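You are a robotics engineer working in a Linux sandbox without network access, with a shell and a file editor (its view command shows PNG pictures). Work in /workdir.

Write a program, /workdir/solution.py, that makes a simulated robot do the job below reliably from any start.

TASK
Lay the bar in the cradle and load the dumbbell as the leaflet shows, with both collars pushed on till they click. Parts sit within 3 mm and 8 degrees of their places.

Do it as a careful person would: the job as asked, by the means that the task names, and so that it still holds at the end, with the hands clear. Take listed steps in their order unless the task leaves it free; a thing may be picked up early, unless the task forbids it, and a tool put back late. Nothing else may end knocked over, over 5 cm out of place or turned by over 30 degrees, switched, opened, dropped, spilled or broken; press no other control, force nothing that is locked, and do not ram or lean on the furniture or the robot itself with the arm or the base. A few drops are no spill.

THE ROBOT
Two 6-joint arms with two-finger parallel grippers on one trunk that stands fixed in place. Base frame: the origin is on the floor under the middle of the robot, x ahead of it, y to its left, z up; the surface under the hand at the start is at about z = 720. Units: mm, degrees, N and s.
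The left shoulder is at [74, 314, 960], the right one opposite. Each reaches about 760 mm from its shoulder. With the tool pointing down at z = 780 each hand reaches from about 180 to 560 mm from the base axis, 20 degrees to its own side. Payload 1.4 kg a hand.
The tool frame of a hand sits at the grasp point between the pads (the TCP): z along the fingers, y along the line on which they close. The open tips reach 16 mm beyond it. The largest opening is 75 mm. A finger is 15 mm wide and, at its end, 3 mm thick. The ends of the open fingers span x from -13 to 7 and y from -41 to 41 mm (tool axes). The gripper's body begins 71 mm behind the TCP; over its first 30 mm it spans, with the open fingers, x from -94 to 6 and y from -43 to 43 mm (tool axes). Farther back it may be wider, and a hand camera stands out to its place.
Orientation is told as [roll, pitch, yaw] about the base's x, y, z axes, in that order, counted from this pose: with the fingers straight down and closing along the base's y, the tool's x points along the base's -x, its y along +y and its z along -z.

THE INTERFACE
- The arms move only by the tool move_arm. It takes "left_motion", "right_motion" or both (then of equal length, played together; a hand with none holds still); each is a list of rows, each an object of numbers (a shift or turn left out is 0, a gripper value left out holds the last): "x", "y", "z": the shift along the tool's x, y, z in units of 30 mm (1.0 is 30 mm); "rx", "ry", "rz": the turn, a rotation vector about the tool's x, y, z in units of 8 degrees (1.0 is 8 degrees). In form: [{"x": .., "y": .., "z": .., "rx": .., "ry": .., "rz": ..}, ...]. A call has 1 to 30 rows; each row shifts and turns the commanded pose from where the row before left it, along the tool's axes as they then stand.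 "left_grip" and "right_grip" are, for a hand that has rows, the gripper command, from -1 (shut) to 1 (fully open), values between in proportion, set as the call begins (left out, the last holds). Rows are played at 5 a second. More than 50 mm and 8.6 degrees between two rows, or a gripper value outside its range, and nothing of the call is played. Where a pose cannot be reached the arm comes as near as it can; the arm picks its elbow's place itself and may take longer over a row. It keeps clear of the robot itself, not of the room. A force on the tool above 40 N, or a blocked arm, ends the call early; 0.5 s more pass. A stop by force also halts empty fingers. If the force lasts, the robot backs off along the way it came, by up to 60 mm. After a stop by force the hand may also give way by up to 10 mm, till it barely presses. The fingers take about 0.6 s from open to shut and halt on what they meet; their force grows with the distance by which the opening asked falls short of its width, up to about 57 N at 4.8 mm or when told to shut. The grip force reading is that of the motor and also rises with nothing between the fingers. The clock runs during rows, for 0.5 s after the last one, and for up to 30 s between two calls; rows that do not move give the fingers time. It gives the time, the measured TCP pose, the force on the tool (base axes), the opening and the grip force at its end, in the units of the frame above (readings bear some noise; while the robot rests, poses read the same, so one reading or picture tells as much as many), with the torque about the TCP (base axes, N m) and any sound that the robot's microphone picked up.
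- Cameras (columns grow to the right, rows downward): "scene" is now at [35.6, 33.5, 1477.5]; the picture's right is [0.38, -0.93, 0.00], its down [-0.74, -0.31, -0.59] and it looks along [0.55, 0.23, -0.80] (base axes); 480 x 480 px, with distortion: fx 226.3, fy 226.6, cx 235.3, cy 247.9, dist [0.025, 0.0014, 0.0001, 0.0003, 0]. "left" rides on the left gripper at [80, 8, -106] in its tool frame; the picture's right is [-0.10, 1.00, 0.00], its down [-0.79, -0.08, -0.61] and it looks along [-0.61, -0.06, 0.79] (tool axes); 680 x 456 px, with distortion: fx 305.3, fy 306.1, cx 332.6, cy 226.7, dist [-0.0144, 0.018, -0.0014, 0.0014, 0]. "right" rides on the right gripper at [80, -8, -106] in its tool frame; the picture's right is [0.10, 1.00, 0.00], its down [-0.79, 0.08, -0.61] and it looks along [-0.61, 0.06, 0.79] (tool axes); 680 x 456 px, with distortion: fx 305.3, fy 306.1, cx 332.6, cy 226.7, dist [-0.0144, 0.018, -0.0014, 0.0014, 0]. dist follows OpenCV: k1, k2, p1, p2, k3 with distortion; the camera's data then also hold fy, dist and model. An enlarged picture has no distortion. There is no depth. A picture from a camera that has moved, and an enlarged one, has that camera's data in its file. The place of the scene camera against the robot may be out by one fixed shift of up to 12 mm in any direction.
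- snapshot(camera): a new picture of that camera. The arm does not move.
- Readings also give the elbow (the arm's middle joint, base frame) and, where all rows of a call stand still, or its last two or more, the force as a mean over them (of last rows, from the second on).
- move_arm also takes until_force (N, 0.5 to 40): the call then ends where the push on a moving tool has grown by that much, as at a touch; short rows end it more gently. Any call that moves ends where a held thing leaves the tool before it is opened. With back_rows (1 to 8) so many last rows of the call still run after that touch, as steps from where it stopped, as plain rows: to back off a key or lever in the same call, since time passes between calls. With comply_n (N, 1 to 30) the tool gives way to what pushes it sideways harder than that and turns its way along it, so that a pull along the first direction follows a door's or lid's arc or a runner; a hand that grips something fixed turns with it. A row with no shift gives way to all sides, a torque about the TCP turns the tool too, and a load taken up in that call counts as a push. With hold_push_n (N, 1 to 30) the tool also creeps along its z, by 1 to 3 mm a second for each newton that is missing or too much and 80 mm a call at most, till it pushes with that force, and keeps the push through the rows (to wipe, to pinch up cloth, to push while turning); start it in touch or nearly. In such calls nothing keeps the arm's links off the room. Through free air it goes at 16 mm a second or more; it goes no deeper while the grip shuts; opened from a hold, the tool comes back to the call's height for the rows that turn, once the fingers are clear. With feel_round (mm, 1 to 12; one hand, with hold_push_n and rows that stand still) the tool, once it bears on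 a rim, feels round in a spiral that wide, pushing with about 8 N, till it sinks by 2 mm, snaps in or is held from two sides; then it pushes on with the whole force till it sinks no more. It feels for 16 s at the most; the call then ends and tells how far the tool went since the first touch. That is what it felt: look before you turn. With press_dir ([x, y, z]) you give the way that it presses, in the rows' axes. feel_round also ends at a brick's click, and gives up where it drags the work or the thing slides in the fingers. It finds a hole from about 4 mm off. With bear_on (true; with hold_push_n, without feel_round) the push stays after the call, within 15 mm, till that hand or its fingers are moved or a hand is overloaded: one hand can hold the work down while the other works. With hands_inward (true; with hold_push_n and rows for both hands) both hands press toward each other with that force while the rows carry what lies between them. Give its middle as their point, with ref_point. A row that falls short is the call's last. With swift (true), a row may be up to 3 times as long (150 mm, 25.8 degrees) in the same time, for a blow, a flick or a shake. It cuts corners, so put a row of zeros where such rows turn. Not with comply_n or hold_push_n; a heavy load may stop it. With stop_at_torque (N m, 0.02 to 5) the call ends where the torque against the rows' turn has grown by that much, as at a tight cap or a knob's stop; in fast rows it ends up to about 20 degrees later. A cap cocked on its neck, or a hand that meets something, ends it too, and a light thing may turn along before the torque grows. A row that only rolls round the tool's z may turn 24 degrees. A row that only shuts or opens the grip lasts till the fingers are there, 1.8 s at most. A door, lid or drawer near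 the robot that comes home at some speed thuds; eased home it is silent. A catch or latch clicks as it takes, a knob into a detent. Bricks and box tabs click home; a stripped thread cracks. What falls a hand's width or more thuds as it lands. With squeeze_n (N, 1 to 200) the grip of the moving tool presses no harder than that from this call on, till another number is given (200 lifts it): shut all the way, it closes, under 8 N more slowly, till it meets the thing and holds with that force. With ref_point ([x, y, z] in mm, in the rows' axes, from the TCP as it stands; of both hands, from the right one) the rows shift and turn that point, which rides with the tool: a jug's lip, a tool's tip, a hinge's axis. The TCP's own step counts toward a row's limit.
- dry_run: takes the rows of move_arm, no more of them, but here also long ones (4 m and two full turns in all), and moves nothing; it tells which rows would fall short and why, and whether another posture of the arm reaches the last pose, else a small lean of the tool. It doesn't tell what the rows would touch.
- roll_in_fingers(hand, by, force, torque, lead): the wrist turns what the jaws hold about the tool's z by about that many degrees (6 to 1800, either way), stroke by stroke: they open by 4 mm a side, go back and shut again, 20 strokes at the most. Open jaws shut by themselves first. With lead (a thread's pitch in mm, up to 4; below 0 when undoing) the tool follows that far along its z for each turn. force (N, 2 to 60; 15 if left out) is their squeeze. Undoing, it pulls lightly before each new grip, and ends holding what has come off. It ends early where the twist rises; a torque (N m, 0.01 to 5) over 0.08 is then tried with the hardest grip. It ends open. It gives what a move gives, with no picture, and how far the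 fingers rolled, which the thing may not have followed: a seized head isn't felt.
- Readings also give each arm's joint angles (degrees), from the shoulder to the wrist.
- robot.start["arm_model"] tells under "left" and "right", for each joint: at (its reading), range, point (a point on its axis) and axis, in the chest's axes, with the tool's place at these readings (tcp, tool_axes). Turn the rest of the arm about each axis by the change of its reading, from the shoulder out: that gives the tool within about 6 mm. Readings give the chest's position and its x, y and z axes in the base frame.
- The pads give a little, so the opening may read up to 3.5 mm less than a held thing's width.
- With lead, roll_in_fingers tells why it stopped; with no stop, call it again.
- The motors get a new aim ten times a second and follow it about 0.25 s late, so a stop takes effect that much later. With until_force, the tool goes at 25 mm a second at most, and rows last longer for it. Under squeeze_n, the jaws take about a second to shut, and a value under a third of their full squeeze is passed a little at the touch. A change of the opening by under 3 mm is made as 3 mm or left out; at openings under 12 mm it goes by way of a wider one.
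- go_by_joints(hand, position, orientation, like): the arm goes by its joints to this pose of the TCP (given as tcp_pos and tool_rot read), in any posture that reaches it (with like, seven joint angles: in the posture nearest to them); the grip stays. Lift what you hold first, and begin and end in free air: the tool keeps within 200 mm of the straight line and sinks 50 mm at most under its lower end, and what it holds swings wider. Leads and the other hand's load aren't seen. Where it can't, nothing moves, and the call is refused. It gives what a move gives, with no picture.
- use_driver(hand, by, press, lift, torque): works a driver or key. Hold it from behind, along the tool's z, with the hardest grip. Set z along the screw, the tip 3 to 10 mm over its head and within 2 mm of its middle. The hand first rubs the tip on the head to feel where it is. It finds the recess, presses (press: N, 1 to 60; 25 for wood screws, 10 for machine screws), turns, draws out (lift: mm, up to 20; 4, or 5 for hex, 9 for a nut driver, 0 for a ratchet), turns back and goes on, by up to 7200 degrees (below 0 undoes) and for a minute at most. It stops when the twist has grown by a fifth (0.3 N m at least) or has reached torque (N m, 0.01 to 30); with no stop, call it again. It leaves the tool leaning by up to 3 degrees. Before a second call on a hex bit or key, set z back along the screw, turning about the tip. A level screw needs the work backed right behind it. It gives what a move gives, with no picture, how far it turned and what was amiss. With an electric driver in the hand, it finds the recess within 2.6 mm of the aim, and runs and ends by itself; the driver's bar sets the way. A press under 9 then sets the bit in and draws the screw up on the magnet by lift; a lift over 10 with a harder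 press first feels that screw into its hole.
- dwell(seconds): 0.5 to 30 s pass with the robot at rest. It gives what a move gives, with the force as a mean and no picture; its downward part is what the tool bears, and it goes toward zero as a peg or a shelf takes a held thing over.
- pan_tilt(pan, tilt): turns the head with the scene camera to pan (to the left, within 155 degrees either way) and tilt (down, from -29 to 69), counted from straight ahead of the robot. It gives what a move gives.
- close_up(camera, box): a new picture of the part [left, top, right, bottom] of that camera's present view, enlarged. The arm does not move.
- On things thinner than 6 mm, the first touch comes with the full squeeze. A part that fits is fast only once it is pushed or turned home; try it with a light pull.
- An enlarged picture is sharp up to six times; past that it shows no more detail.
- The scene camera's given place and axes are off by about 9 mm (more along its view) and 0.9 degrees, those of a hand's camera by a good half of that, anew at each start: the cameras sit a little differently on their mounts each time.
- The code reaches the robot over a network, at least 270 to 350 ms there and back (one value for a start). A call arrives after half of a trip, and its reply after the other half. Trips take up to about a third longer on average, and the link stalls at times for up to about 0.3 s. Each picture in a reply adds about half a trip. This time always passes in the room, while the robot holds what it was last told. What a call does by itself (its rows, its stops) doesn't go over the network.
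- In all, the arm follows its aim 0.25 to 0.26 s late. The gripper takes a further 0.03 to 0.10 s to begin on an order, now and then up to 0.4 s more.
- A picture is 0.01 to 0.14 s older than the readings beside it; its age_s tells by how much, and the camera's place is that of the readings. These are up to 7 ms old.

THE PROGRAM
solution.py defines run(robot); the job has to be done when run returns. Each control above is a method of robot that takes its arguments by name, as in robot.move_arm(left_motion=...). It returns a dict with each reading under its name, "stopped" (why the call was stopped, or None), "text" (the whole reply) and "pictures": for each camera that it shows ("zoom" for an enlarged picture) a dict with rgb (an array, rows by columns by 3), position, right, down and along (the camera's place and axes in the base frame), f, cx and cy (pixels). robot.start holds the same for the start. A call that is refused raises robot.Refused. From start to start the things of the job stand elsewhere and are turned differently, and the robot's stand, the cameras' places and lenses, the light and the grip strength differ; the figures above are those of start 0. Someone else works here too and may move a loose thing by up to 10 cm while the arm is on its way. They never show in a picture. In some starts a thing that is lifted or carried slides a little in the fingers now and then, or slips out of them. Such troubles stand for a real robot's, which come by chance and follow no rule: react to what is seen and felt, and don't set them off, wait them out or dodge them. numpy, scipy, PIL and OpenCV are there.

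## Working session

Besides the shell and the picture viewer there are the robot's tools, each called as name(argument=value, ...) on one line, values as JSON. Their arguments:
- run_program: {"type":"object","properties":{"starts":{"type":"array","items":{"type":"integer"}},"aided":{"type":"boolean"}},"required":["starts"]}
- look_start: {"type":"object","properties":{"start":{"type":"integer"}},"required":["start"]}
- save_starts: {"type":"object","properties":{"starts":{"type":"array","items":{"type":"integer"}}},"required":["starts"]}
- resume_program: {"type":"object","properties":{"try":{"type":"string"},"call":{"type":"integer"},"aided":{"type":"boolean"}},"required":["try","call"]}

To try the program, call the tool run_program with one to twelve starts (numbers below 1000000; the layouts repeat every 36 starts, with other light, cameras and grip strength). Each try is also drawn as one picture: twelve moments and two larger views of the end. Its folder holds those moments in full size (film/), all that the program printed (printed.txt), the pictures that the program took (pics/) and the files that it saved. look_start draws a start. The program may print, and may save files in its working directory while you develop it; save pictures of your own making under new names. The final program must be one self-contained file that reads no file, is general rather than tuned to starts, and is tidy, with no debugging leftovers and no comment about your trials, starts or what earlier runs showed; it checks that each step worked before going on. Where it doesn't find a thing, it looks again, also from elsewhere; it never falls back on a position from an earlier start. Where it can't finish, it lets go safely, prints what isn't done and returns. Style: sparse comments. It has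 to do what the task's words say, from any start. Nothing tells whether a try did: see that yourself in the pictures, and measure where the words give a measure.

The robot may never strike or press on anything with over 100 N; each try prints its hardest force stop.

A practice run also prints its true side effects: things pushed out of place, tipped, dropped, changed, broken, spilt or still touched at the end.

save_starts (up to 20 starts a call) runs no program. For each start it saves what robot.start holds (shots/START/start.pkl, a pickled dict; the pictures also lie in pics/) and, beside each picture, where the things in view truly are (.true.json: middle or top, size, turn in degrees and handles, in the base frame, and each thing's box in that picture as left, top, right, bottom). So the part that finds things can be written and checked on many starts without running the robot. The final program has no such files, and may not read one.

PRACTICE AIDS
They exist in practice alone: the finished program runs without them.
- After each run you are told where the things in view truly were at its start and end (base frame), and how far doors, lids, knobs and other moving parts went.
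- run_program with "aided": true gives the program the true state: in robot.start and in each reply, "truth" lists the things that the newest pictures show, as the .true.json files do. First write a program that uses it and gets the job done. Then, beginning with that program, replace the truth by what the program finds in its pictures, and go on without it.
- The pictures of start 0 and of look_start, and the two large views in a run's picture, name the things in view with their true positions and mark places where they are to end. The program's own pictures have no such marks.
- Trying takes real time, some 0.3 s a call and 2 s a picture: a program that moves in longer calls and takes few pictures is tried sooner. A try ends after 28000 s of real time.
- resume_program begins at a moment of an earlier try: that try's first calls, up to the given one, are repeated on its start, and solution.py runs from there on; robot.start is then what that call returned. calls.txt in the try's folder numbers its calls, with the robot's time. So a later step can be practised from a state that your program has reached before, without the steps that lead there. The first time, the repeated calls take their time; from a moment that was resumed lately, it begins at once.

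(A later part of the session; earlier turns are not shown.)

```bash
cd /workdir && cat src/e_world.py src/f_plan.py
```

```text
# ---------------------------------------------------------------- the things on the table

class Thing:
    def __init__(self, filt, name, kind):
        self.filter, self.name, self.kind = filt, name, kind
        self.block = filt.add(np.eye(4), spread(1, 1))
        self.holder, self.hold, self.known, self.in_slot, self.end = None, None, False, False, None
        self.slot = Thing(filt, "slot", kind.slot) if kind.slot_height else None

    @property
    def T(self):
        return self.holder.T @ self.block.value if self.holder else self.block.value

    @property
    def centre(self):
        return self.T[:3, 3]

    @property
    def axis(self):
        return self.T[:3, 1]

    def rates(self):
        H = self.filter.rows((self.block, adjoint(self.T)))
        return H + self.holder.rates() if self.holder else H

    def put(self, T, cov, rates):
        """Believe the thing to be at T, within cov of a body whose errors have the given rates."""
        self.filter.reset(self.block, T, adjoint(inv(T)) @ rates, cov)
        self.holder, self.known = None, True

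    def mark_slot(self):
        if self.known and self.in_slot:
            self.slot.put(self.T, spread(1, 1), self.rates())

    def pass_to(self, holder, cov):
        T = self.T
        H = adjoint(inv(T)) @ (self.rates() - (holder.rates() if holder else 0))
        self.filter.reset(self.block, inv(holder.T) @ T if holder else T, H, cov)
        self.holder = holder

    def loosen(self, mm, degrees):
        self.filter.loosen(self.block, spread(mm, degrees))

    def slack(self, play):
        """Covariance of a slide between the fingers or over the table, or else of any move."""
        cov = spread(play, play)
        if self.holder or self.in_slot:
            normal = self.block.value[1 if self.holder else 2, :3]
            cov[:3, :3] -= play ** 2 * np.outer(normal, normal)
            cov[3:, 3:] = np.radians(play) ** 2 * np.outer(normal, normal)
        cov[4] = cov[:, 4] = 0
        return cov


def ways_to_lie(kind, fallen):
    """Height, rotation and covariance of the poses in which a thing may be found."""
    if kind is BAR:
        return [(25, about(EZ, a), spread([5, 7, 5], [3, 0.1, 3])) for a in range(0, 180, 4)]
    if kind is LEAFLET:
        return [(0, about(EZ, a), spread([6, 6, 3], [1, 1, 3])) for a in range(-42, 43, 3)]
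    if not kind.radius:
        return [(0, about(EZ, a), spread([4, 4, 0.1], [0.05, 0.05, 3])) for a in range(-90, 90, 6)]
    if not fallen:
        turn = 15 if kind is COLLAR else 5
        return [(kind.slot_height, about(EZ, a), spread([5, 5, 0.5], [1, 0.1, turn])) for a in range(-90, 90, 10)]
    ways = [(kind.half + 2, about(EX, 90), spread([5, 3, 5], [6, 0.1, 6]))]
    for tilt in (0, 30, 60):
        height = kind.radius * np.cos(np.radians(tilt)) + kind.half * np.sin(np.radians(tilt)) + 5
        ways += [(height, about(EZ, a) @ about(EX, tilt), spread(7, [12, 0.1, 12]))
                 for a in range(0, 360 if tilt else 180, 10 + tilt // 3)]
    return ways


class World:
    """What is known of the things and the cameras."""

    def __init__(self, robot):
        self.robot, self.filter = robot, Filter()
        self.arms = {side: Arm(robot, side, self.filter) for side in ("left", "right")}
        self.head = self.filter.add(np.eye(4), spread([8, 8, 13], 0.8))
        self.whole = {camera: View(camera, p) for camera, p in robot.start["pictures"].items()}
        self.table = {}
        self.cradle, self.bar = self.new("cradle", CRADLE), self.new("bar", BAR)
        self.parts = {kind: [self.new(name, kind) for _ in range(2)]
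                      for name, kind in (("blue plate", BLUE), ("yellow plate", YELLOW), ("collar", COLLAR))}
        self.leaflet, self.bar_rest = self.new("leaflet", LEAFLET), self.new("bar rest", BAR_REST)
        self.marks = [self.cradle, *sum(self.parts.values(), []), self.bar, self.bar_rest]
        self.others = [self.leaflet, *(t.slot for t in self.marks if t.slot)]

    def new(self, name, kind):
        return Thing(self.filter, name, kind)

    @property
    def things(self):
        return [t for t in self.marks + self.others if t.known]

    def frame(self):
        """The pose of the bar in its seat."""
        return self.cradle.T @ pose(SEAT_HEIGHT * EZ) if self.bar.end is None else self.bar.T

    def offset(self, thing):
        return apply(inv(self.frame()), thing.centre)

    def eye(self, view):
        arm = self.arms.get(view.camera)
        return arm.camera if arm else view.told @ self.head.value

    def eye_rates(self, view):
        arm = self.arms.get(view.camera)
        H = self.filter.rows((arm.mount if arm else self.head, adjoint(self.eye(view))))
        return H + arm.rates() if arm else H

    def take(self, camera, points=None):
        """A new picture, enlarged round the given points if there are any."""
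        if points is None:
            view = self.whole[camera] = View(camera, self.robot.snapshot(camera=camera)["pictures"][camera])
        else:
            whole = self.whole[camera]
            uv = whole.project(apply(inv(self.eye(whole)), points)).clip(0, whole.size)
            size = whole.size * np.clip((np.ptp(uv, axis=0) / whole.size).max() + 0.05, 1 / 6, 1)
            corner = ((uv.min(0) + uv.max(0) - size) / 2).clip(0, whole.size - size)
            reply = self.robot.close_up(camera=camera, box=np.r_[corner, corner + size].round().astype(int).tolist())
            view = View(camera, reply["pictures"]["zoom"])
        return self.adopt(view)

    def adopt(self, view):
        """Bring the arm's state up to the picture and find the table's colour in it."""
        if view.camera in self.arms:
            self.arms[view.camera].sync(view)
        grid = box(np.arange(260, 680, 9), np.arange(-260, 480, 9), [TABLE])
        eye = self.eye(view)
        grid = grid[view.shows(apply(inv(eye), grid))]
        grid = grid[~self.hidden(eye[:3, 3], grid, self.screens())]
        view.table = self.table.get(view.camera, np.array([-0.32, 0.07, 4.9]))
        if len(grid) > 40:
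            colours = sample(view.chroma, view.project(apply(inv(eye), grid))[None])[0]
            for tolerance in (0.1 if view.camera in self.table else 0.22, 0.1):
                near = (abs(colours - view.table) < [tolerance, 0.07, 1.0]).all(1)
                if near.sum() > 30:
                    view.table = self.table[view.camera] = np.median(colours[near], axis=0)
        return view

    def screens(self, but=None):
        """What may hide a thing's outline: bodies before it, and those of its colour behind it."""
        found = [(hand_shape(round(arm.opening)), inv(arm.T), 0.5 if but and but.holder is arm else 2.5, 1.0)
                 for arm in self.arms.values()]
        return found + [(t.kind.shape, inv(t.T), 0.8, 3.0 if but and t.kind is but.kind else 1.0)
                        for t in self.things if not but or t not in (but, but.slot)]

    @staticmethod
    def hidden(eye, points, screens):
        hidden = np.zeros(len(points), bool)
        for shape, into, grow, far in screens:
            hidden |= shape.hides(apply(into, eye), apply(into, points), grow, far)
        return hidden

    def outliner(self, view, thing):
        """Gives the visible outline of a thing for its pose in the camera's frame."""
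        eye, screens = self.eye(view), self.screens(thing)
        floor = TABLE + (thing.kind.slot_height * 0.55 if thing.in_slot else -50)

        def outline(M):
            points, normals = thing.kind.shape.outline(inv(M)[:3, 3], thing.kind in (BAR, CRADLE) and thing.known)
            X = apply(M, points)
            keep = view.shows(X) & (apply(eye, X)[:, 2] > floor)
            keep[keep] = ~self.hidden(eye[:3, 3], apply(eye, X[keep]), screens)
            return points[keep], normals[keep]
        return outline

    def register(self, view):
        """Line a picture up with all things at once, where the camera's place among them is vague."""
        def in_room(thing):
            outline, T = self.outliner(view, thing), thing.T

            def placed(M):
                points, normals = outline(M @ T)
                return apply(T, points), normals @ T[:3, :3].T
            return placed

        things = [t for t in self.marks if t.known and not t.holder]
        outlines, M = [(t.kind.colour, in_room(t)) for t in things], inv(self.eye(view))
        H = np.mean([t.rates() for t in things], axis=0) - self.eye_rates(view)
        H[3:] = -self.eye_rates(view)[3:]
        H[:3] -= np.mean([np.cross(t.centre, t.rates()[3:].T).T for t in things], axis=0)
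        prior = H @ self.filter.cov @ H.T
        moved = rough_fit(view, M, prior, outlines)
        if moved is not None:
            info = np.linalg.inv(prior)
            for _, outline in outlines:
                _, normals, rates = image_outline(view, M @ twist(moved), outline)
                J = np.einsum("ni,nij->nj", normals, rates)
                J /= np.linalg.norm(J[:, :3], axis=1, keepdims=True)
                info += J.T @ J / max(len(J), 150) / 3 ** 2
            self.filter.update(H, prior, moved, np.linalg.inv(info))

    def fit(self, view, colour, T, rates, size, outline, slack=0.0):
        """Fit one body to a picture; None if it is not in view."""
        M = inv(self.eye(view)) @ T
        H = adjoint(inv(T)) @ (rates - self.eye_rates(view))
        depth = np.r_[inv(M)[:3, 3] * 0.12 / size, 0, 0, 0]
        prior = H @ self.filter.cov @ H.T + spread(0.15, 20 / size) + np.outer(depth, depth) + slack
        fit = fit_outline(view, colour, M, prior, outline)
        if fit:
            fit.support *= fit.twist @ np.linalg.solve(prior, fit.twist) < 50
            fit.accept = lambda: self.filter.update(H, prior, fit.twist, fit.cov)
        return fit

    def observe(self, view, thing, play=0.0):
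        """Whether a thing is seen at its place, or moved by about play mm from it; None if it is not in view."""
        kind = thing.kind
        body = view, kind.colour, thing.T, thing.rates(), kind.shape.radius, self.outliner(view, thing)
        least, slack = 0.5 if kind is CRADLE else 0.65, thing.slack(play)
        fit, moved = self.fit(*body), play and self.fit(*body, slack)
        thing.merit = fit and fit.support
        if moved and moved.support >= least and (not fit or moved.score > 1.06 * fit.score + 0.3):
            fit = moved
            self.filter.loosen(thing.block, slack)
            thing.merit = 1 + fit.support
        if fit and fit.support >= least:
            fit.accept()
            thing.mark_slot()
        return fit and bool(fit.support >= least)

    def observe_fingers(self, view):
        arm = self.arms[view.camera]

        def outline(M):
            points, normals = finger_shape(arm.opening).outline(inv(M)[:3, 3])
            keep = (points[:, 2] > -40) & view.shows(apply(M, points))
            return points[keep], normals[keep]
        fit = self.fit(view, "finger", arm.T, arm.rates(), 80, outline)
        if fit and fit.support > 0.65:
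            fit.accept()

    def look(self, camera, thing=None, play=0.0):
        """Take a picture and fit all that it shows. Tells whether the given thing was seen."""
        view = self.take(camera)
        if self.observe(view, self.cradle) is False:
            self.filter.loosen(self.arms[camera].drift, 6 * DRIFT)
            if not self.observe(view, self.cradle):
                self.filter.loosen(self.arms[camera].drift, -6 * DRIFT)
        order = sorted((t for t in self.marks[1:] if t.known), key=lambda t: t is not thing)
        return {t: self.observe(view, t, play * (t is thing)) for t in order}.get(thing)

    def search(self, view, thing, area, fallen=False):
        """Seek a thing anywhere in an area (x and y limits) of the table."""
        kind, eye = thing.kind, self.eye(view)
        thing.known, thing.holder, thing.in_slot = False, None, bool(kind.slot_height) and not fallen
        into, outline = inv(eye), self.outliner(view, thing)
        rivals = [t for t in self.things if t.kind.colour == kind.colour or t.kind is LEAFLET]
        middle = kind.shape.points.mean(0)
        shifts = box(*[np.arange(-42, 42, 4)] * 2, [0])
        tries = []
        for cell in box(*(np.arange(low + 42, high + 42, 84) for low, high in area), [TABLE]):
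            for height, R, cov in ways_to_lie(kind, fallen):
                T = pose(cell + height * EZ, R)
                X = apply(into, apply(T, middle) + shifts)
                scale = view.f / max(X[:, 2].mean(), 100)
                near = sample(view.map(kind.colour, int(8 * scale) * 2), view.project(X)[None])[0] > 0.2
                near &= view.shows(X)
                if not near.any():
                    continue
                points, normals = kind.shape.outline(apply(inv(T), eye[:3, 3]))
                skip = len(points) // 80 + 1
                uv = view.project(apply(into, apply(T, points[::skip]) + shifts[near, None]))
                merit = view.contrast(kind.colour, uv, unit((normals[::skip] @ (into @ T)[:3, :3].T)[:, :2]), 4 * scale)
                for rival in rivals:
                    merit -= rival.kind.shape.distance(apply(inv(rival.T), apply(T, middle) + shifts[near])) < 6
                tries.append((merit.max(), shifted(T, shifts[near][merit.argmax()]), cov))
        best = (0.0, None, None)
        for _, T, cov in sorted(tries, key=lambda t: -t[0])[:10]:
            found = fit_outline(view, kind.colour, into @ T, cov + spread(2, 0.3), outline)
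            if found:
                T = T @ twist(found.twist)
                points, normals = outline(into @ T)
                share = len(points) / len(kind.shape.outline(apply(inv(T), eye[:3, 3]))[0])
                if share > 0.3:
                    merit = view.contrast(kind.colour, view.project(apply(into @ T, points))[None],
                                          unit((normals @ (into @ T)[:3, :3].T)[:, :2]), 2.5)[0]
                    best = max(best, (merit * found.support * min(1, share + 0.4), T, cov), key=lambda b: b[0])
        thing.merit = best[0]
        if best[0] < (0.08 if kind.colour in ("paper", "wood") else 0.25):
            return False
        _, T, cov = best
        if not fallen and kind is not BAR:
            height, ray = ways_to_lie(kind, False)[0][0], T[:3, 3] - eye[:3, 3]
            T = upright(shifted(T, ray * (TABLE + height - T[2, 3]) / ray[2]), height)
        # An error of the camera moves the find along the table.
        ray = T[:3, 3] - eye[:3, 3]
        flat = np.zeros((6, 6))
        flat[:3, :3], flat[5, 5] = np.eye(3) - np.outer(ray, EZ) / ray[2], 1
        at = pose(T[:3, 3])
        thing.put(T, cov, adjoint(at) @ flat @ adjoint(inv(at)) @ self.eye_rates(view))
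        thing.mark_slot()
        return True


# ---------------------------------------------------------------- planning

class Hold:
    """How a round thing lies in the hand: its centre and its axis in the tool frame."""

    def __init__(self, at, along, width=0.0, cost=0.0):
        self.at, self.along, self.width, self.cost = np.array(at, float), unit(along), width, cost

    def turn(self, axis, roll):
        """The tool's rotation for the thing's axis, rolled about it from fingers down."""
        def frame(along, down):
            side = unit(np.cross(along, down if abs(along @ down) < 0.999 else EX))
            return np.c_[along, side, np.cross(along, side)]
        return about(axis, roll) @ frame(axis, -EZ) @ frame(self.along, EZ).T

    def hand(self, centre, axis, like):
        """The tool pose for the thing's centre and axis whose rotation is nearest to a given one."""
        along = like @ self.along
        normal = np.cross(along, axis) * np.sign(along @ axis)
        R = rot(unit(normal) * np.arcsin(min(norm(normal), 1))) @ like
        return pose(centre - R @ self.at, R)


def holds(kind):
    if kind is BAR:
        alongs = [(pitch, about(EY, pitch) @ EX) for pitch in (0, 15, -15, 30, -30, 40)]
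        return [Hold([-3, 0, 4] + s * along, along, 2 * GRIP, abs(pitch) / 8 + abs(s) / 2)
                for pitch, along in alongs for s in range(-24, 25, 8)]
    if kind is COLLAR:
        return [Hold([-2, 0, 9], about(EY, -pitch) @ EX, 2 * kind.radius, cost)
                for pitch, cost in ((0, 0), (20, 1), (45, 6), (60, 10), (120, 10), (132, 5), (145, 1))]
    spots = [(-2, 40, 0), (12, 39, 2), (22, 35, 5)] if kind is BLUE else [(-2, 35, 0), (12, 33, 2), (25, 18, 5)]
    return [Hold([x, 0, z], EY, 2 * kind.half, cost) for x, z, cost in spots]


def seat(kind):
    """How far from the bar's middle a part's centre belongs."""
    order = [BLUE, YELLOW, COLLAR]
    return SHOULDER + sum(2 * k.half for k in order[:order.index(kind)]) + kind.half


class Planner:
    """Reach and clearance of one arm among the things as they now lie."""

    def __init__(self, world, arm):
        self.world, self.arm, self.solve = world, arm, arm.solver()
        self.bodies = [(t, inv(t.T), apply(t.T, t.kind.shape.few)) for t in world.things if t.holder is not arm]

    def strain(self, *poses, care=0.2):
        """A cost that grows near the joints' ends and with a stretched elbow, which makes the hand unsteady."""
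        worst = 0.0
        for q in map(self.solve, poses):
            margin = self.arm.chain.margin(q)
            if margin < 3:
                return np.inf
            stretch = max(0.0, 85 - np.degrees(q[2]))
            worst = max(worst, max(0.0, 25 - margin) ** 2 / 25 + care * (stretch / 15) ** 2)
        return worst

    def clearance(self, T, opening, but=(), carried=None):
        """The least distance of the hand, and of what it carries, from the table and the things."""
        shapes = [(self.arm.shape(opening), T)]
        if carried:
            shapes.append((carried.kind.shape, T @ carried.block.value))
        # Behind the fingers, the hand stays over the low clutter that is not modelled.
        body = shapes[0][0].few[shapes[0][0].few[:, 2] < -60]
        least = apply(T, body)[:, 2].min() - TABLE - 30
        for shape, at in shapes:
            points = apply(at, shape.few)
            least = min(least, points[:, 2].min() - TABLE + 3)
            for thing, into, others in self.bodies:
                if thing not in but:
                    near = apply(into, points)
                    near = near[np.linalg.norm(near, axis=1) < thing.kind.shape.radius + 45]
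                    if len(near):
                        least = min(least, thing.kind.shape.distance(near).min(),
                                    shape.distance(apply(inv(at), others)).min())
        return least

    def posture(self, hold, places, signs=(1, -1), check=True):
        """The best cost and tool rotation with which a hold lines up with the bar at the given places."""
        frame = self.world.frame()
        axis, hand = frame[:3, 1], self.arm.shape(hold.width).few
        options = []
        for sign in signs:
            for roll in range(-60, 61, 5):
                R = hold.turn(sign * axis, roll)
                poses = [hold.hand(centre, axis, R) for centre in apply(frame, places)]
                cost = self.strain(*poses, care=1) + ((-sign * roll - 25) / 20) ** 2
                if cost < np.inf and apply(poses[0], hand)[:, 2].min() > TABLE + 34:
                    options.append((cost, R, poses))
        best, mounted = (np.inf, None), [t for t in self.world.things if t.end is not None]
        for cost, R, poses in sorted(options, key=first):
            if cost >= best[0]:
                break
            room = min(self.clearance(T, hold.width + 8, mounted) for T in poses) if check else 8
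            if room > 0:
                best = min(best, (cost + max(0.0, 8 - room) ** 2 / 8, R), key=first)
        return best

    def placement(self, kind, hold, end, check=True):
        """The best cost and tool rotation with which a thing so held can go to its place."""
        if kind is not BAR:
            places = [(0, end * y, 0) for y in (seat(kind) - 3, BAR_END + kind.half + 15)]
            return self.posture(hold, places, (-end,) if kind is COLLAR else (1, -1), check)
        fingers = finger_shape(hold.width).points
        for roll in (0, 25, 50):
            seated = hold.hand(SEAT_HEIGHT * EZ, EY, hold.turn(EY, roll))
            if CRADLE.shape.distance(apply(seated, fingers)).min() < 3:
                return np.inf, None
        return self.posture(hold, [(0, 0, 0), (0, 0, 12), (0, 0, 30)], check=check)

    def grasp(self, thing, end=None):
        """The best cost, hold and tool rotation for gripping a thing and taking it to an end of the bar."""
        options, level = [], norm(thing.axis[:2])
        for hold in holds(thing.kind):
            placing = 0 if end is None else self.placement(thing.kind, hold, end, False)[0]
            for sign in (1, -1) if placing < np.inf else ():
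                for roll in range(-75, 76, 5) if level > 0.7 else range(-180, 180, 10):
                    T = hold.hand(thing.centre, thing.axis, hold.turn(sign * thing.axis, roll))
                    cost = self.strain(T, shifted(T, 45 * EZ), T @ pose(-50 * EZ))
                    cost += hold.cost + placing + (roll * level / (30 if thing.kind in (BLUE, YELLOW) else 15)) ** 2
                    options.append((cost, hold, T))
        best = (np.inf, None, None)
        for cost, hold, T in sorted(options, key=first):
            if cost >= best[0]:
                break
            room = min(self.clearance(T @ pose(-back * EZ), hold.width + 10, [thing]) for back in (0, 25, 50))
            if room > -2:
                best = min(best, (cost + max(0.0, 9 - room) ** 2 / 3, hold, T[:3, :3]), key=first)
        return best

    def route(self, goal):
        """Joint angles, one set a row, of a free way to a pose."""
        arm = self.arm
        ends = [(arm.T, arm.q), (goal, arm.joints_for(goal))]
        rooms = [self.clearance(T, arm.opening, carried=arm.held) for T, _ in ends]

        def raised(T, q, height):
            inward = unit((arm.chain.point[0] - T[:3, 3]) * [1, 1, 0])
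            for back in (0, 15, 30, 60):
                over = self.solve(shifted(T, max(0, height - T[2, 3]) * EZ + back * inward))
                if arm.chain.margin(over) > 3:
                    return over
            return q

        best = (-np.inf, None)
        for height in range(int(min(T[2, 3] for T, _ in ends)), 1030, 25):
            stops = [arm.q, raised(*ends[0], height), raised(*ends[1], height), ends[1][1]]
            path = []
            for a, b in zip(stops, stops[1:]):
                n = int(max(gap(arm.chain.fk(a), arm.chain.fk(b))[0] / 22, abs(b - a).max() / 0.085) + 0.9)
                path += [a + (b - a) * (k + 1) / n for k in range(n)]
            spare = 0.0
            for T in map(arm.pose_at, path):
                wanted = min(22, *(room - 3 + 0.2 * gap(T, E)[0] for room, (E, _) in zip(rooms, ends)))
                spare = min(spare, self.clearance(T, arm.opening, carried=arm.held) - wanted)
                if spare < best[0]:
                    break
            if spare > best[0] + 1:
                best = (spare, path or stops[-1:])
            if spare > -3:
                break
        if best[0] < -18:
            raise Trouble(f"there is no free way for the {arm.side} arm")
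        return best[1]
```

```bash
cd /workdir && cat src/g_job.py; cat src/dev.py exp.py
```

```text
# ---------------------------------------------------------------- the job

WORK_AREA = ((230, 700), (-340, 660))


class Job:
    def __init__(self, robot):
        self.robot = robot
        self.world = World(robot)
        self.left, self.right = self.arms = list(self.world.arms.values())
        self.calibrated, self.active = set(), self.left

    # ---- moving and looking

    def travel(self, arm, T, opening=None):
        arm.follow(Planner(self.world, arm).route(T), opening)

    def park(self, arm):
        T = pose([170, 540 * arm.sign, 1000], hand_rot(50 * arm.sign, 0))
        if gap(arm.T, T)[0] > 50:
            self.travel(arm, T)

    def best_arm(self, cost):
        """The least cost that an arm's planner gives, and that arm."""
        return min(((cost(Planner(self.world, arm)) + 3 * (arm is not self.active), arm) for arm in self.arms),
                   key=first)

    def use(self, arm):
        self.park(self.right if arm is self.left else self.left)
        self.active = arm
        if arm not in self.calibrated:
            self.calibrate(arm)
            self.calibrated.add(arm)

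    def survey(self):
        world = self.world
        for arm in self.arms:
            self.park(arm)
        self.robot.pan_tilt(pan=10, tilt=56)
        world.take("scene")
        view = world.take("scene", box([260, 800], [-340, 620], [TABLE]))
        if not world.leaflet.known:
            world.search(view, world.leaflet, ((500, 830), (-50, 400)))
        for thing in [world.bar, *world.marks]:
            if not thing.known:
                world.search(view, thing, WORK_AREA)

    def calibrate(self, arm):
        """Learn how the arm's readings and its camera are off, from views of the things."""
        world = self.world
        plates = [t.centre for t in world.parts[BLUE if arm is self.left else YELLOW] if t.known]
        middle = np.mean([world.cradle.centre, world.cradle.centre, *plates], axis=0) * [1, 1, 0] + (TABLE + 30) * EZ
        heading = np.degrees(np.arctan2(*(middle - arm.chain.point[0])[1::-1]))
        for turn, distance in ((0, 200), (25 * arm.sign, 150)):
            poses = [pose(middle, hand_rot(heading / 2 + turn, lean)) @ pose(-distance * EZ)
                     for lean in range(30, 66, 5)]
            self.travel(arm, min(poses, key=Planner(world, arm).strain), OPEN)
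            view = world.take(arm.side)
            world.observe_fingers(view)
            world.register(view)
            for thing in world.marks:
                if thing.known:
                    world.observe(view, thing)

    def sight(self, arm, thing, play=5.0):
        """Whether the hand's camera finds a thing at or near its believed place."""
        world = self.world
        thing.loosen(0.3, [0.4, 0, 0.4])
        if world.bar.end is not None:
            world.bar.loosen([0.4, 0.4, 0], [0, 0, 0.3])
        return world.look(arm.side, thing, play) or world.observe(world.whole[arm.side], thing, 12)

    def find(self, arm, thing):
        """Look at a thing that lies about. Tells whether it was where it was believed to be."""
        world = self.world
        if self.sight(arm, thing):
            return True
        view, area = world.whole[arm.side], [(c - 125, c + 125) for c in thing.centre[:2]]
        if any(world.search(view, thing, area, fallen) and world.observe(view, thing) for fallen in (False, True)):
            print("found", thing.name, world.offset(thing), thing.axis)
            return False
        thing.known = False
        raise Trouble(f"the {thing.name} is not where it was")

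    def watch(self, arm):
        if not self.sight(arm, arm.held):
            raise Trouble(f"the {arm.held.name} is not seen in the hand")

    # ---- gripping

    def seize(self, arm, thing, end=None):
        world = self.world

        def grasp(back=0):
            return hold.hand(thing.centre, thing.axis, turn) @ pose(-back * EZ)
        for back in (80, 50, 50):
            _, hold, turn = Planner(world, arm).grasp(thing, end)
            if hold is None:
                raise Trouble(f"the {thing.name} cannot be gripped")
            self.travel(arm, grasp(back), OPEN)
            if self.find(arm, thing) and back == 50:
                break
        arm.slide(grasp(30), 4, opening=hold.width + 14)
        arm.settle(grasp(30), grasp(48), 3)
        arm.slide(grasp(), 5)
        self.sight(arm, thing)
        arm.settle(grasp(), grasp(16), 2)
        arm.grip(0)
        print(thing.name, "opening", arm.opening)
        if abs(arm.opening + 1 - hold.width) > 3.5:
            raise Trouble(f"the fingers missed the {thing.name}")
        thing.pass_to(arm, spread(1, [2, 0, 2]))
        thing.hold, thing.in_slot, arm.held = hold, False, thing
        for other in world.things:
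            if other.in_slot:
                other.loosen([1, 1, 0], [0, 0, 0.7])

    def pick(self, arm, thing, end):
        self.seize(arm, thing, end)
        arm.bears = thing.kind.weight
        arm.slide(shifted(arm.T, 45 * EZ), 6)
        self.watch(arm)

    def release(self, arm):
        thing = arm.held
        arm.push, arm.bears, arm.way = np.zeros(3), 0, np.zeros(6)
        arm.follow([arm.q], free=False)
        thing.pass_to(None, spread(0.5, [1, 0, 1]))
        arm.held = None
        arm.grip(thing.hold.width + (6 if thing.kind in (BLUE, YELLOW) else 12))
        arm.slide(arm.T @ pose(-50 * EZ), 6)

    # ---- putting things in place

    def carrier(self, arm, end):
        """Gives the tool pose that has the held thing at a place, told from the seated bar's middle."""
        thing = arm.held
        cost, turn = Planner(self.world, arm).placement(thing.kind, thing.hold, end)
        if turn is None:
            raise Trouble(f"the {arm.side} arm cannot bring the {thing.name} to its place")
        print(arm.side, "lean", round(np.degrees(np.arctan2(turn[0, 2], -turn[2, 2]))), round(cost, 1))

        def at(x=0.0, y=0.0, z=0.0):
            held, frame = thing.block.value, self.world.frame()
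            return Hold(held[:3, 3], held[:3, 1]).hand(apply(frame, [x, y * (end or 1), z]), frame[:3, 1], turn)
        return at

    def line_up(self, arm, at, place, run_up, within):
        """Look and correct till the held thing is at a place."""
        for _ in range(3):
            arm.settle(at(*place), at(*np.add(place, run_up)), within)
            self.watch(arm)
            if arm.miss(at(*place)) < 1.3 * within:
                break

    def lay_bar(self, arm):
        world, bar = self.world, self.world.bar
        at = self.carrier(arm, 0)
        self.travel(arm, at(z=50))
        self.watch(arm)
        for attempt in range(8):
            along = (0, 0, 1, -1)[attempt // 2]
            if attempt % 2:
                turns = np.linspace(0, 4 * np.pi, 24)
                path = [arm.joints_for(at(0, y, 4)) for y in (2 + turns / 3) * np.sin(turns)]
            else:
                self.line_up(arm, at, (0, along, 22), (0, 0, 18), 1.1)
                path = arm.line(at(0, along, 4), 3)
            before = world.offset(bar)
            arm.follow(path, free=False)
            print("peck", along, before, world.offset(bar), bar.axis)
            if world.offset(bar)[2] < 9:
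                break
        else:
            raise Trouble("the bar does not go into the cradle")
        arm.bears -= 1
        arm.slide(at(z=-1), 2, free=False)
        self.watch(arm)
        self.release(arm)
        self.sight(arm, bar)
        print("bar", world.offset(bar))
        if norm(world.offset(bar)) > 4:
            raise Trouble("the bar does not lie in the cradle")
        bar.put(world.frame(), spread([0.6, 0.6, 0.3], [0.1, 0.01, 0.6]), world.cradle.rates())
        bar.end = 0

    def make_room(self, end):
        """Draw a plate rest a little aside if it bars the way onto a sleeve."""
        world = self.world
        parts = [t for t in world.things if t.in_slot and end * world.offset(t)[1] > 0]
        bodies = [t.slot for t in parts] + [t for t in parts if t.kind is not BLUE]
        way = apply(world.frame(), np.vstack([BLUE.shape.few + end * (BAR_END + y) * EY for y in range(-35, 16, 10)]))

        def room(shift):
            return min((t.kind.shape.distance(apply(inv(t.T), way - shift)).min() for t in bodies), default=99)
        if room(0) > 3:
            return
        shifts = [about(EZ, angle) @ EX * mm for mm in range(10, 32, 3) for angle in range(0, 360, 15)]
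        shift = max(shifts, key=lambda s: min(room(s), 11) - norm(s) / 20)
        thing = min(parts, key=lambda t: norm(world.offset(t)))
        arm = self.best_arm(lambda planner: planner.grasp(thing)[0])[1]
        self.use(arm)
        self.seize(arm, thing)
        before, goal = thing.T, shifted(arm.T, shift)
        for force in np.arange(0, 7, 0.6):
            arm.push = force * unit(shift)
            arm.slide(goal, 4, free=False)
            print("drag", force, shift, thing.centre - before[:3, 3], thing.axis)
            if (thing.centre - before[:3, 3]) @ unit(shift) > norm(shift) - 4:
                break
        self.release(arm)
        thing.in_slot = True
        moved = thing.T @ inv(before)
        for part in parts:
            T = thing.T if part is thing else moved @ part.T
            part.put(upright(T, part.slot.centre[2] - TABLE), spread([4, 4, 0.5], [1, 0.1, 3]), thing.rates())
        self.find(arm, thing)
        print("room", room(0))

    def thread(self, arm, end):
        world, thing = self.world, arm.held
        kind, at = thing.kind, self.carrier(arm, end)
        mouth = BAR_END + kind.half

        def depth():
            return end * world.offset(thing)[1]
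        self.travel(arm, at(0, mouth + 8, kind.radius + 25))
        self.watch(arm)
        arm.slide(at(0, mouth + 8), 6)
        planner = Planner(world, arm)
        run_up = max(((0, 18, 0), (0, 12, 12), (0, 4, 18)), key=lambda r: min(
            8, planner.clearance(at(0, mouth + 3 + r[1], r[2]), arm.opening, [world.bar], thing)))
        # The camera judges distance worst, so later tries aim nearer and farther.
        sight = unit(apply(inv(world.frame()), arm.camera[:3, 3])[::2])
        for attempt in range(8):
            x, z = aim = (0, -2, 2, -3.5)[attempt // 2] * sight
            if attempt % 2:
                turns = np.linspace(0, 6 * np.pi, 26)
                spiral = (2 + turns / 3) * [np.sin(turns), np.cos(turns)]
                middle = aim - 0.7 * (world.offset(thing)[::2] - aim)
                path = [arm.joints_for(at(x, mouth - 14, z)) for x, z in [*(middle + spiral.T), aim]]
            else:
                self.line_up(arm, at, (x, mouth + 3, z), run_up, 1.4)
                path = arm.line(at(x, mouth - 14, z), 3)
            before = world.offset(thing)
            arm.follow(path, free=False)
            self.watch(arm)
            print("  try", before, world.offset(thing))
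            if depth() < mouth - 7:
                break
        else:
            arm.slide(at(0, mouth + 7), 6)
            raise Trouble(f"the {thing.name} does not go onto the sleeve")
        # A finger is in the way of the yellow plate's last stretch.
        goal = seat(kind) + (12 if kind is YELLOW else 0)
        for force in (0.5, 2, 4):
            arm.push = -force * end * world.bar.axis
            arm.slide(at(0, goal), 3, free=False)
            print("  push", force, world.offset(thing))
            if depth() < goal + (1.5 if kind is BLUE else 5):
                break
        self.release(arm)
        self.hang(thing, end, depth(), 1.5)
        self.sight(arm, thing, 0)
        print(thing.name, world.offset(thing))

    def hang(self, thing, end, depth, doubt):
        """Believe a part to be on a sleeve."""
        bar = self.world.bar
        thing.put(bar.T @ pose([0, end * depth, -0.8]), spread([0.6, doubt, 0.6], [2 * doubt, 0.01, 2 * doubt]),
                  bar.rates())
        thing.end = end

    def press(self, thing):
        """Squeeze a part home along the sleeve, with the other finger behind the bar's shoulder."""
        world, kind, end = self.world, thing.kind, thing.end
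        hold = Hold([0.5, 0, TIP + GRIP + 1], EY, seat(kind) + kind.half - GRIP_END)

        def span():
            return max(hold.width, end * world.offset(thing)[1] + kind.half - GRIP_END)

        def place():
            return end * (GRIP_END + span() / 2) * EY

        def at(back=0):
            return hold.hand(apply(world.bar.T, place()), world.bar.axis, turn) @ pose(-back * EZ)
        cost, arm = self.best_arm(lambda planner: planner.posture(hold, [place()])[0])
        self.use(arm)
        turn = Planner(world, arm).posture(hold, [place()])[1]
        if turn is None:
            raise Trouble(f"no arm can press the {thing.name} home")
        self.travel(arm, at(55), OPEN)
        self.sight(arm, thing, 0)
        arm.slide(at(18), 5, opening=span() + 14)
        arm.settle(at(18), at(36), 2.5)
        arm.slide(at(), 3, free=False)
        arm.heard = ""
        arm.grip(0, 6)
        over = arm.opening - hold.width
        print("press", arm.side, round(cost, 1), apply(inv(world.bar.T) @ arm.T, hold.at), round(over, 1), arm.heard)
        home = -3.5 < over < 0.7
        for part in world.marks if home else ():
            if part.end == end:
                self.hang(part, end, seat(part.kind), 0.5)
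        arm.grip(span() + 14)
        arm.slide(at(55), 6)
        thing.loosen([0, 0 if home else 4, 0], 0)
        self.sight(arm, thing, 0)
        if not home:
            raise Trouble(f"the {thing.name} does not go home")

    # ---- the steps

    def mount(self, kind):
        """Put one thing of a kind in its place, with the arm that does it best."""
        world = self.world
        things = [t for t in world.marks if t.kind is kind]
        ends = [end for end in ((0,) if kind is BAR else (1, -1)) if all(t.end != end for t in things)]
        if not all(t.known for t in things):
            self.survey()
        loose = sorted((t for t in things if t.known and t.end is None),
                       key=lambda t: (not t.holder, abs(world.offset(t)[1])))
        if not loose:
            raise Trouble(f"the {things[0].name} is not found")

        @functools.cache
        def plan(thing, end):
            if thing.holder:
                return Planner(world, thing.holder).placement(kind, thing.hold, end)[0], thing.holder
            return self.best_arm(lambda planner: planner.grasp(thing, end)[0])

        def effort(order):
            return sum(min(plan(t, end)[0], 500) - end * world.offset(t)[1] / 10 for t, end in zip(loose, order))
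        thing, end = loose[0], min(itertools.permutations(ends), key=effort)[0]
        arm = plan(thing, end)[1]
        self.use(arm)
        if not thing.holder:
            self.pick(arm, thing, end)
        if kind is BAR:
            self.lay_bar(arm)
        else:
            self.thread(arm, end)
        return thing

    def recover(self, arm):
        thing = arm.held
        arm.push = np.zeros(3)
        if thing:
            arm.grip(0)
        if thing and arm.opening < thing.hold.width - 5:
            thing.pass_to(None, spread(5, 5))
            arm.held, arm.bears = None, 0
        if not arm.held:
            arm.grip(max(arm.opening + 12, 30))
        arm.slide(shifted(arm.T, 40 * EZ), 6, opening=None if arm.held else OPEN)
        if thing and not arm.held:
            self.find(arm, thing)

    def persist(self, step, *arguments):
        for attempt in range(4):
            try:
                if attempt:
                    self.recover(self.active)
                return step(*arguments)
            except Trouble as trouble:
                print("TROUBLE", trouble)
                last = trouble
        raise last

    def run(self):
        for arm in self.arms:
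            arm.take_command()
        self.survey()
        self.persist(self.mount, BAR)
        for end in (1, -1):
            self.persist(self.make_room, end)
        for kind in (BLUE, BLUE, YELLOW, YELLOW, COLLAR, COLLAR):
            thing = self.persist(self.mount, kind)
            if kind is not BLUE or abs(self.world.offset(thing)[1]) > seat(BLUE) + 1.5:
                self.persist(self.press, thing)
        self.park(self.active)
        print("DONE")
import pickle, time, traceback
np.set_printoptions(precision=2,suppress=True,linewidth=170)
LOG=[]
class Rec:
    def __init__(s, robot):
        s._r=robot; s.start=robot.start; s.Refused=robot.Refused; s.n=0; s.truth=robot.start.get('truth')
        LOG.append(('start',{},s._strip(robot.start)))
    def _strip(s,r):
        d={k:v for k,v in r.items() if k not in('pictures',)}
        d['pictures']={c:{k:v for k,v in p.items() if k!='rgb'} for c,p in r.get('pictures',{}).items()}
        return d
    def __getattr__(s,name):
        f=getattr(s._r,name)
        def g(**kw):
            r=f(**kw); s.n+=1
            if r.get('truth'): s.truth=r['truth']
            LOG.append((name,kw,s._strip(r)))
            return r
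        return g
def note(tag,**kw): LOG.append(('note',tag,kw))
def devrun(fn):
    def run(robot):
        try: fn(Rec(robot))
        except Exception as e: print(repr(e),[(f.name,f.lineno) for f in traceback.extract_tb(e.__traceback__)][2:])
        finally: pickle.dump(LOG,open('log.pkl','wb'))
    return run
def _overlay(w,view):
    im=view.rgb.clip(0,255).astype(np.uint8)[...,::-1].copy(); eye=w.eye(view)
    for t in w.things:
        M=inv(eye)@t.T; p,_=w.outliner(view,t)(M)
        for u,v in view.project(apply(M,p))[::2]+0.5: im[int(v),int(u)]=(0,255,0)
    return im
def _hook():
    look=World.look; follow=Arm.follow; observe=World.observe; take=World.take
    def _take(w,camera,points=None):
        w._view=take(w,camera,points); return w._view
    def _look(w,camera,*a,**k):
        r=look(w,camera,*a,**k)
        cv2.imwrite('ov_%03d.jpg'%w.robot.n,_overlay(w,w._view),[1,92])
        note('look',n=w.robot.n,camera=camera,things=[(t.name,t.T.copy(),getattr(t,'merit',None)) for t in w.marks],truth=w.robot.truth,arm={s:a.T for s,a in w.arms.items()})
        return r
    def _follow(a,path,*x,**k):
        try: return follow(a,path,*x,**k)
        finally: note('follow',n=a.robot.n,side=a.side,want=path[-1],got=a.q.copy(),wantT=a.pose_at(path[-1]),gotT=a.T,way=a.way.copy(),lead=a.lead.copy(),rows=len(path),held=a.held and a.held.name)
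    World.look=_look; Arm.follow=_follow; World.take=_take
_hook()
_OUT=None
def print(*a):
    global _OUT
    _OUT=_OUT or open('out.txt','w')
    _OUT.write('%d '%sum(e[0]!='note' for e in LOG[1:])+' '.join(str(x.round(1) if isinstance(x,np.ndarray) and abs(x).max()>1.01 else x) for x in a)+'\n'); _OUT.flush()
def dump_state(w):
    ts=w.marks+w.others
    return pickle.dumps(dict(values=[b.value for b in w.filter.blocks],cov=w.filter.cov.astype(np.float64),table=w.table,
      things=[dict({k:v for k,v in vars(t).items() if k not in('filter','kind','block','holder','hold','slot')},holder=t.holder and t.holder.side,hold=t.hold and vars(t.hold)) for t in ts],
      arms={s:dict({k:v for k,v in vars(a).items() if isinstance(v,(np.ndarray,float,int,bool))},held=a.held and ts.index(a.held)) for s,a in w.arms.items()}))
def load_state(w,st):
    st=pickle.loads(st); ts=w.marks+w.others
    for b,v in zip(w.filter.blocks,st['values']): b.value=v
    w.filter.cov=st['cov']; w.table=st['table']
    for t,d in zip(ts,st['things']):
        vars(t).update(d); t.holder=w.arms.get(d['holder']); t.hold=d['hold'] and Hold(**d['hold'])
    for s,d in st['arms'].items():
        vars(w.arms[s]).update(d); w.arms[s].held=d['held'] and ts[d['held']]
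def _hook2():
    take=World.take
    def _take(w,camera,points=None):
        note('state',n=w.robot.n+1,state=dump_state(w)); return take(w,camera,points)
    World.take=_take
_hook2()
def main(robot):
    Job(robot).run()
run=devrun(main)
```

```bash
cd /workdir && cp -r src src_v4 && cat ed.py s.py o.sh show.py smoke.py resume.py replay.py; ls; ls runs 2>/dev/null | tail -5
```

```text
def sub(f,a,b,cnt=1):
    s=open(f).read(); assert a in s,(f,a); open(f,'w').write(s.replace(a,b,cnt))
def between(f,a,b,new):
    s=open(f).read(); i=s.index(a); j=s.index(b,i) if b else len(s); open(f,'w').write(s[:i]+new+s[j:])
import sys,glob,re,pickle
for d in sorted(glob.glob(f'/workdir/runs/{sys.argv[1]}_start*')):
    out=[]
    for l in open(d+'/out.txt'):
        w=l.split()
        if len(w)<2: continue
        if 'opening' in l: out.append(' '+w[1][:2])
        elif w[1] in('peck','try'): out.append('.')
        elif w[1]=='push': out.append('>')
        elif w[1]=='drag': out.append('d')
        elif w[1]=='press': out.append('P'+'!'*('snap' in l))
        elif 'lean' in l: out.append(w[1][0].upper()+w[3])
        elif w[1] in('bar','blue','yellow','collar'): pass
        else: out.append(' <'+re.sub(r'\s+',' ',l.strip())[:110]+'> ')
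    log=[e for e in pickle.load(open(d+'/log.pkl','rb')) if e[0]!='note']
    print(d.split('_')[-1],''.join(out),[(n,e[2]['heard']) for n,e in enumerate(log) if e[2].get('heard') not in(None,'snap')])
#!/bin/bash
# o.sh RUN [START]
for d in /workdir/runs/$1_start${2:-*}; do echo "== $(basename $d)"; sed -e 's/  */ /g; s/\[ /[/g; s/ \]/]/g' $d/out.txt; done
import sys; from ld import *; import solution as S
log,pics=load(sys.argv[1],sys.argv[2]); lo,hi=(int(sys.argv[3]),int(sys.argv[4])) if len(sys.argv)>3 else (0,9999)
what=sys.argv[5] if len(sys.argv)>5 else 'fl'
from t10 import truthworld
C=truthworld(int(sys.argv[2])%36).cradle.centre+[0,0,S.SEAT_HEIGHT]
n=0
for e in log[1:]:
    if e[0]!='note':
        n+=1; last=e
        if lo<=n<=hi:
            if e[2].get('stopped'): print(n,'STOP',e[2]['stopped'])
            x=[l for l in e[2].get('text','').split('\n') if any(w in l.lower() for w in ('sound','click','thud','heard'))]
            if x: print(n,x)
        continue
    k=e[2]
    if not lo<=n<=hi: continue
    if e[1]=='follow' and 'f' in what:
        print(n,k['side'][0],k['rows'],'to',k['wantT'][:3,3].round(),'err',(k['gotT']-k['wantT'])[:3,3].round(1),np.degrees(k['got']-k['want']).round(1),*(('F',np.round(last[2][k['side']+'_force']),last[2][k['side']+'_opening']) if 'F' in what else ()))
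    if e[1]=='look' and 'l' in what:
        out=[]; Ci=S.inv(k['things'][0][1])
        for x in k['truth'] or []:
            c=np.array(x['centre'])-C
            m=[(S.apply(Ci,t[1][:3,3])-[0,0,S.SEAT_HEIGHT]-c,t) for t in k['things'] if t[0]!='bar rest' and t[0].split()[0] in x['name'] and 'rope' not in x['name'] and 'rest' not in x['name']]
            if m:
                d,t=min(m,key=lambda a:S.norm(a[0]))
                if S.norm(t[1][:3,3]-k['arm'].get(k['camera'],np.eye(4))[:3,3])<(135 if t[0]=='bar' else 62): out.append(f"{t[0][:3]}{c.round(1)} e{d.round(1)}")
        print(n,'LOOK',' '.join(f"{t[0][:3]}{t[2]*100:.0f}" for t in k['things'][:-1] if t[2] is not None),'|',' '.join(out))
import os; from ld import *; import solution as S
log,pics=load(23,11); calls=[e for e in log if e[0]!='note'][:22]
class R:
    Refused=KeyError; start=calls[0][2]; i=0
    def __getattr__(s,name):
        def g(**kw):
            s.i+=1; k=[i for i,c in enumerate(calls) if c[0]==name]
            if not k: raise SystemExit(f'smoke ok to {s.i}')
            return calls.pop(k[0])[2]
        return g
os.chdir('tmp'); S.run(R()); print(open('out.txt').read())
import sys,base64,zlib,subprocess; from ld import *
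log=pickle.load(open(rundir(sys.argv[1],sys.argv[2])+'/log.pkl','rb')); st=[e[2]['state'] for e in log if e[0]=='note' and e[1]=='state' and e[2]['n']==int(sys.argv[3])][0]
open('tmp/res.py','w').write('''import base64,zlib
STATE,START=pickle.loads(zlib.decompress(base64.b64decode(%r)))
def resumed(robot):
    LOG[0]=('start',{},pickle.loads(pickle.dumps(START)))
    for c,p in START['pictures'].items(): p['rgb']=np.zeros((480,480,3) if c=='scene' else (456,680,3),np.uint8)
    robot.start=START; job=Job(robot); load_state(job.world,STATE); return job
'''%base64.b64encode(zlib.compress(pickle.dumps((st,log[0][2]))))+open(sys.argv[4]).read())
subprocess.run(['./build.sh','tmp/res.py'])
import sys,time; from rp import *; from t10 import truthworld
def replay(n,s,lo=0,hi=9999,verbose=False,hook=None):
    r=Run(n,s); w=r.w; ref=S.World(Fake(r.log)); C=truthworld(s%36).cradle.centre+[0,0,68]
    first=min(r.looks); S.load_state(w,r.states[first]); ns=sorted(r.states); errs=[]; target=None
    for k in range(first,min(hi,ns[-1])+1):
        e=r.calls[k]; nxt=min(x for x in ns if x>=k); S.load_state(ref,r.states[nxt])
        if e[0]=='move_arm':
            a=w.arms['left' if 'left_motion' in e[1] else 'right']; g=e[1].get(a.side+'_grip'); ra=ref.arms[a.side]
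            if a.held and not ra.held and g is not None: target=a.held; a.bears=0; a.push=np.zeros(3); a.held.pass_to(None,S.spread(.5,[1,0,1])); a.held=None
            a.read(e[2])
            if ra.held and not a.held and g==-1:
                t=w.marks[ref.marks.index(ra.held)]; t.pass_to(a,S.spread(1,[2,0,2])); a.held=t; t.in_slot=False
                for o in w.things:
                    if o.in_slot: o.loosen([1,1,0],[0,0,.7])
        if k not in r.looks: continue
        for a,b in zip(w.arms.values(),ref.arms.values()): a.bears,a.push=b.bears,b.push
        for t,u in zip(w.marks,ref.marks):
            if t is w.bar and t.end!=u.end: t.put(w.cradle.T@S.pose(68*S.EZ),S.spread([.6,.6,.3],[.1,.01,.6]),w.cradle.rates())
            if u.known and not t.known: t.put(w.cradle.T@S.inv(ref.cradle.T)@u.T,S.spread(8,8),w.cradle.rates())
            t.end,t.known=u.end,u.known
        cam=e[1]['camera']; a=w.arms[cam]; v=w.adopt(S.View(cam,e[2]['pictures'][cam]))
        t=a.held or target or min((t for t in w.marks[1:-1] if t.known),key=lambda t:S.norm(t.centre-S.apply(a.T,[0,0,60]))); target=None
        t.loosen(.3,[.4,0,.4])
        if w.bar.end is not None: w.bar.loosen([.4,.4,0],[0,0,.3])
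        for u in sorted((u for u in w.marks if u.known),key=lambda u:u is not t): w.observe(v,u,5*(u is t))
        if hook: hook(k,w,v,t)
        tr=[np.array(x['centre'])-C for x in r.looks[k]['truth'] if t.name.split()[0] in x['name'] and 'rope' not in x['name'] and 'rest' not in x['name']]
        est=S.apply(S.inv(w.cradle.T),t.centre)-68*S.EZ
        if tr:
            c=min(tr,key=lambda c:S.norm(c-est))
            if a.held and abs(c[0])<10 and c[2]<35: errs.append((t.name[:3],k,est-c))
            if verbose and k>=lo: print(k,' '.join(f"{u.name[:3]}{u.merit*100:.0f}" for u in w.marks[:-1] if u.known and u.merit is not None),'|',t.name[:3],c,(est-c).round(1),*([S.apply(S.inv(w.eye(v)),t.centre).round(1)] if a.held else []))
    return errs
def summary(errs):
    out=[]; g=[]
    for e in errs+[('',9999,0)]:
        if g and (e[1]-g[-1][1]>12):
            E=np.array([x[2] for x in g]); out.append(f"{g[0][0]}@{g[0][1]} {E.mean(0).round(1)} max{np.linalg.norm(E,axis=1).max():.1f}"); g=[]
        g.append(e)
    return ' '.join(out).replace('  ',' ').replace('[ ','[')
def job(a): e=replay(*a); return f'{a} '+summary(e),e
if __name__=='__main__':
    if sys.argv[1]=='v': replay(*map(int,sys.argv[2:]),verbose=True)
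    else:
        import multiprocessing as mp
        R=mp.Pool(2).map(job,[tuple(map(int,a.split(':'))) for a in sys.argv[1:] if ':' in a],1)
        if 'q' not in sys.argv: print(*[l for l,_ in R],sep='\n')
        for k in ('bar','blu','yel','col'):
            E=np.array([x[2] for _,e in R for x in e if x[0]==k])
            if len(E): print(k,len(E),'mean',E.mean(0).round(2),'sd',E.std(0).round(2),'max',np.linalg.norm(E[:,::2],axis=1).max().round(1))
build.sh
ed.py
exp.py
exp1.py
exp2.py
exp3.py
fing.py
fr.py
geo.py
ld.py
mont.py
o.sh
ortho0.py
pics
replay.py
resume.py
rp.py
runs
s.py
shots
show.py
smoke.py
solution.py
src
src_v1
src_v2
src_v3
src_v4
start0
t1.py
t10.py
t11.py
t12.py
t13.py
t14.py
t15.py
t16.py
t17.py
t18.py
t19.py
t2.py
t20.py
t21.py
t3.py
t4.py
t5.py
t6.py
t7.py
t8.py
t9.py
tab.py
tmp
028_start23
028_start24
028_start3
028_start35
028_start8
```

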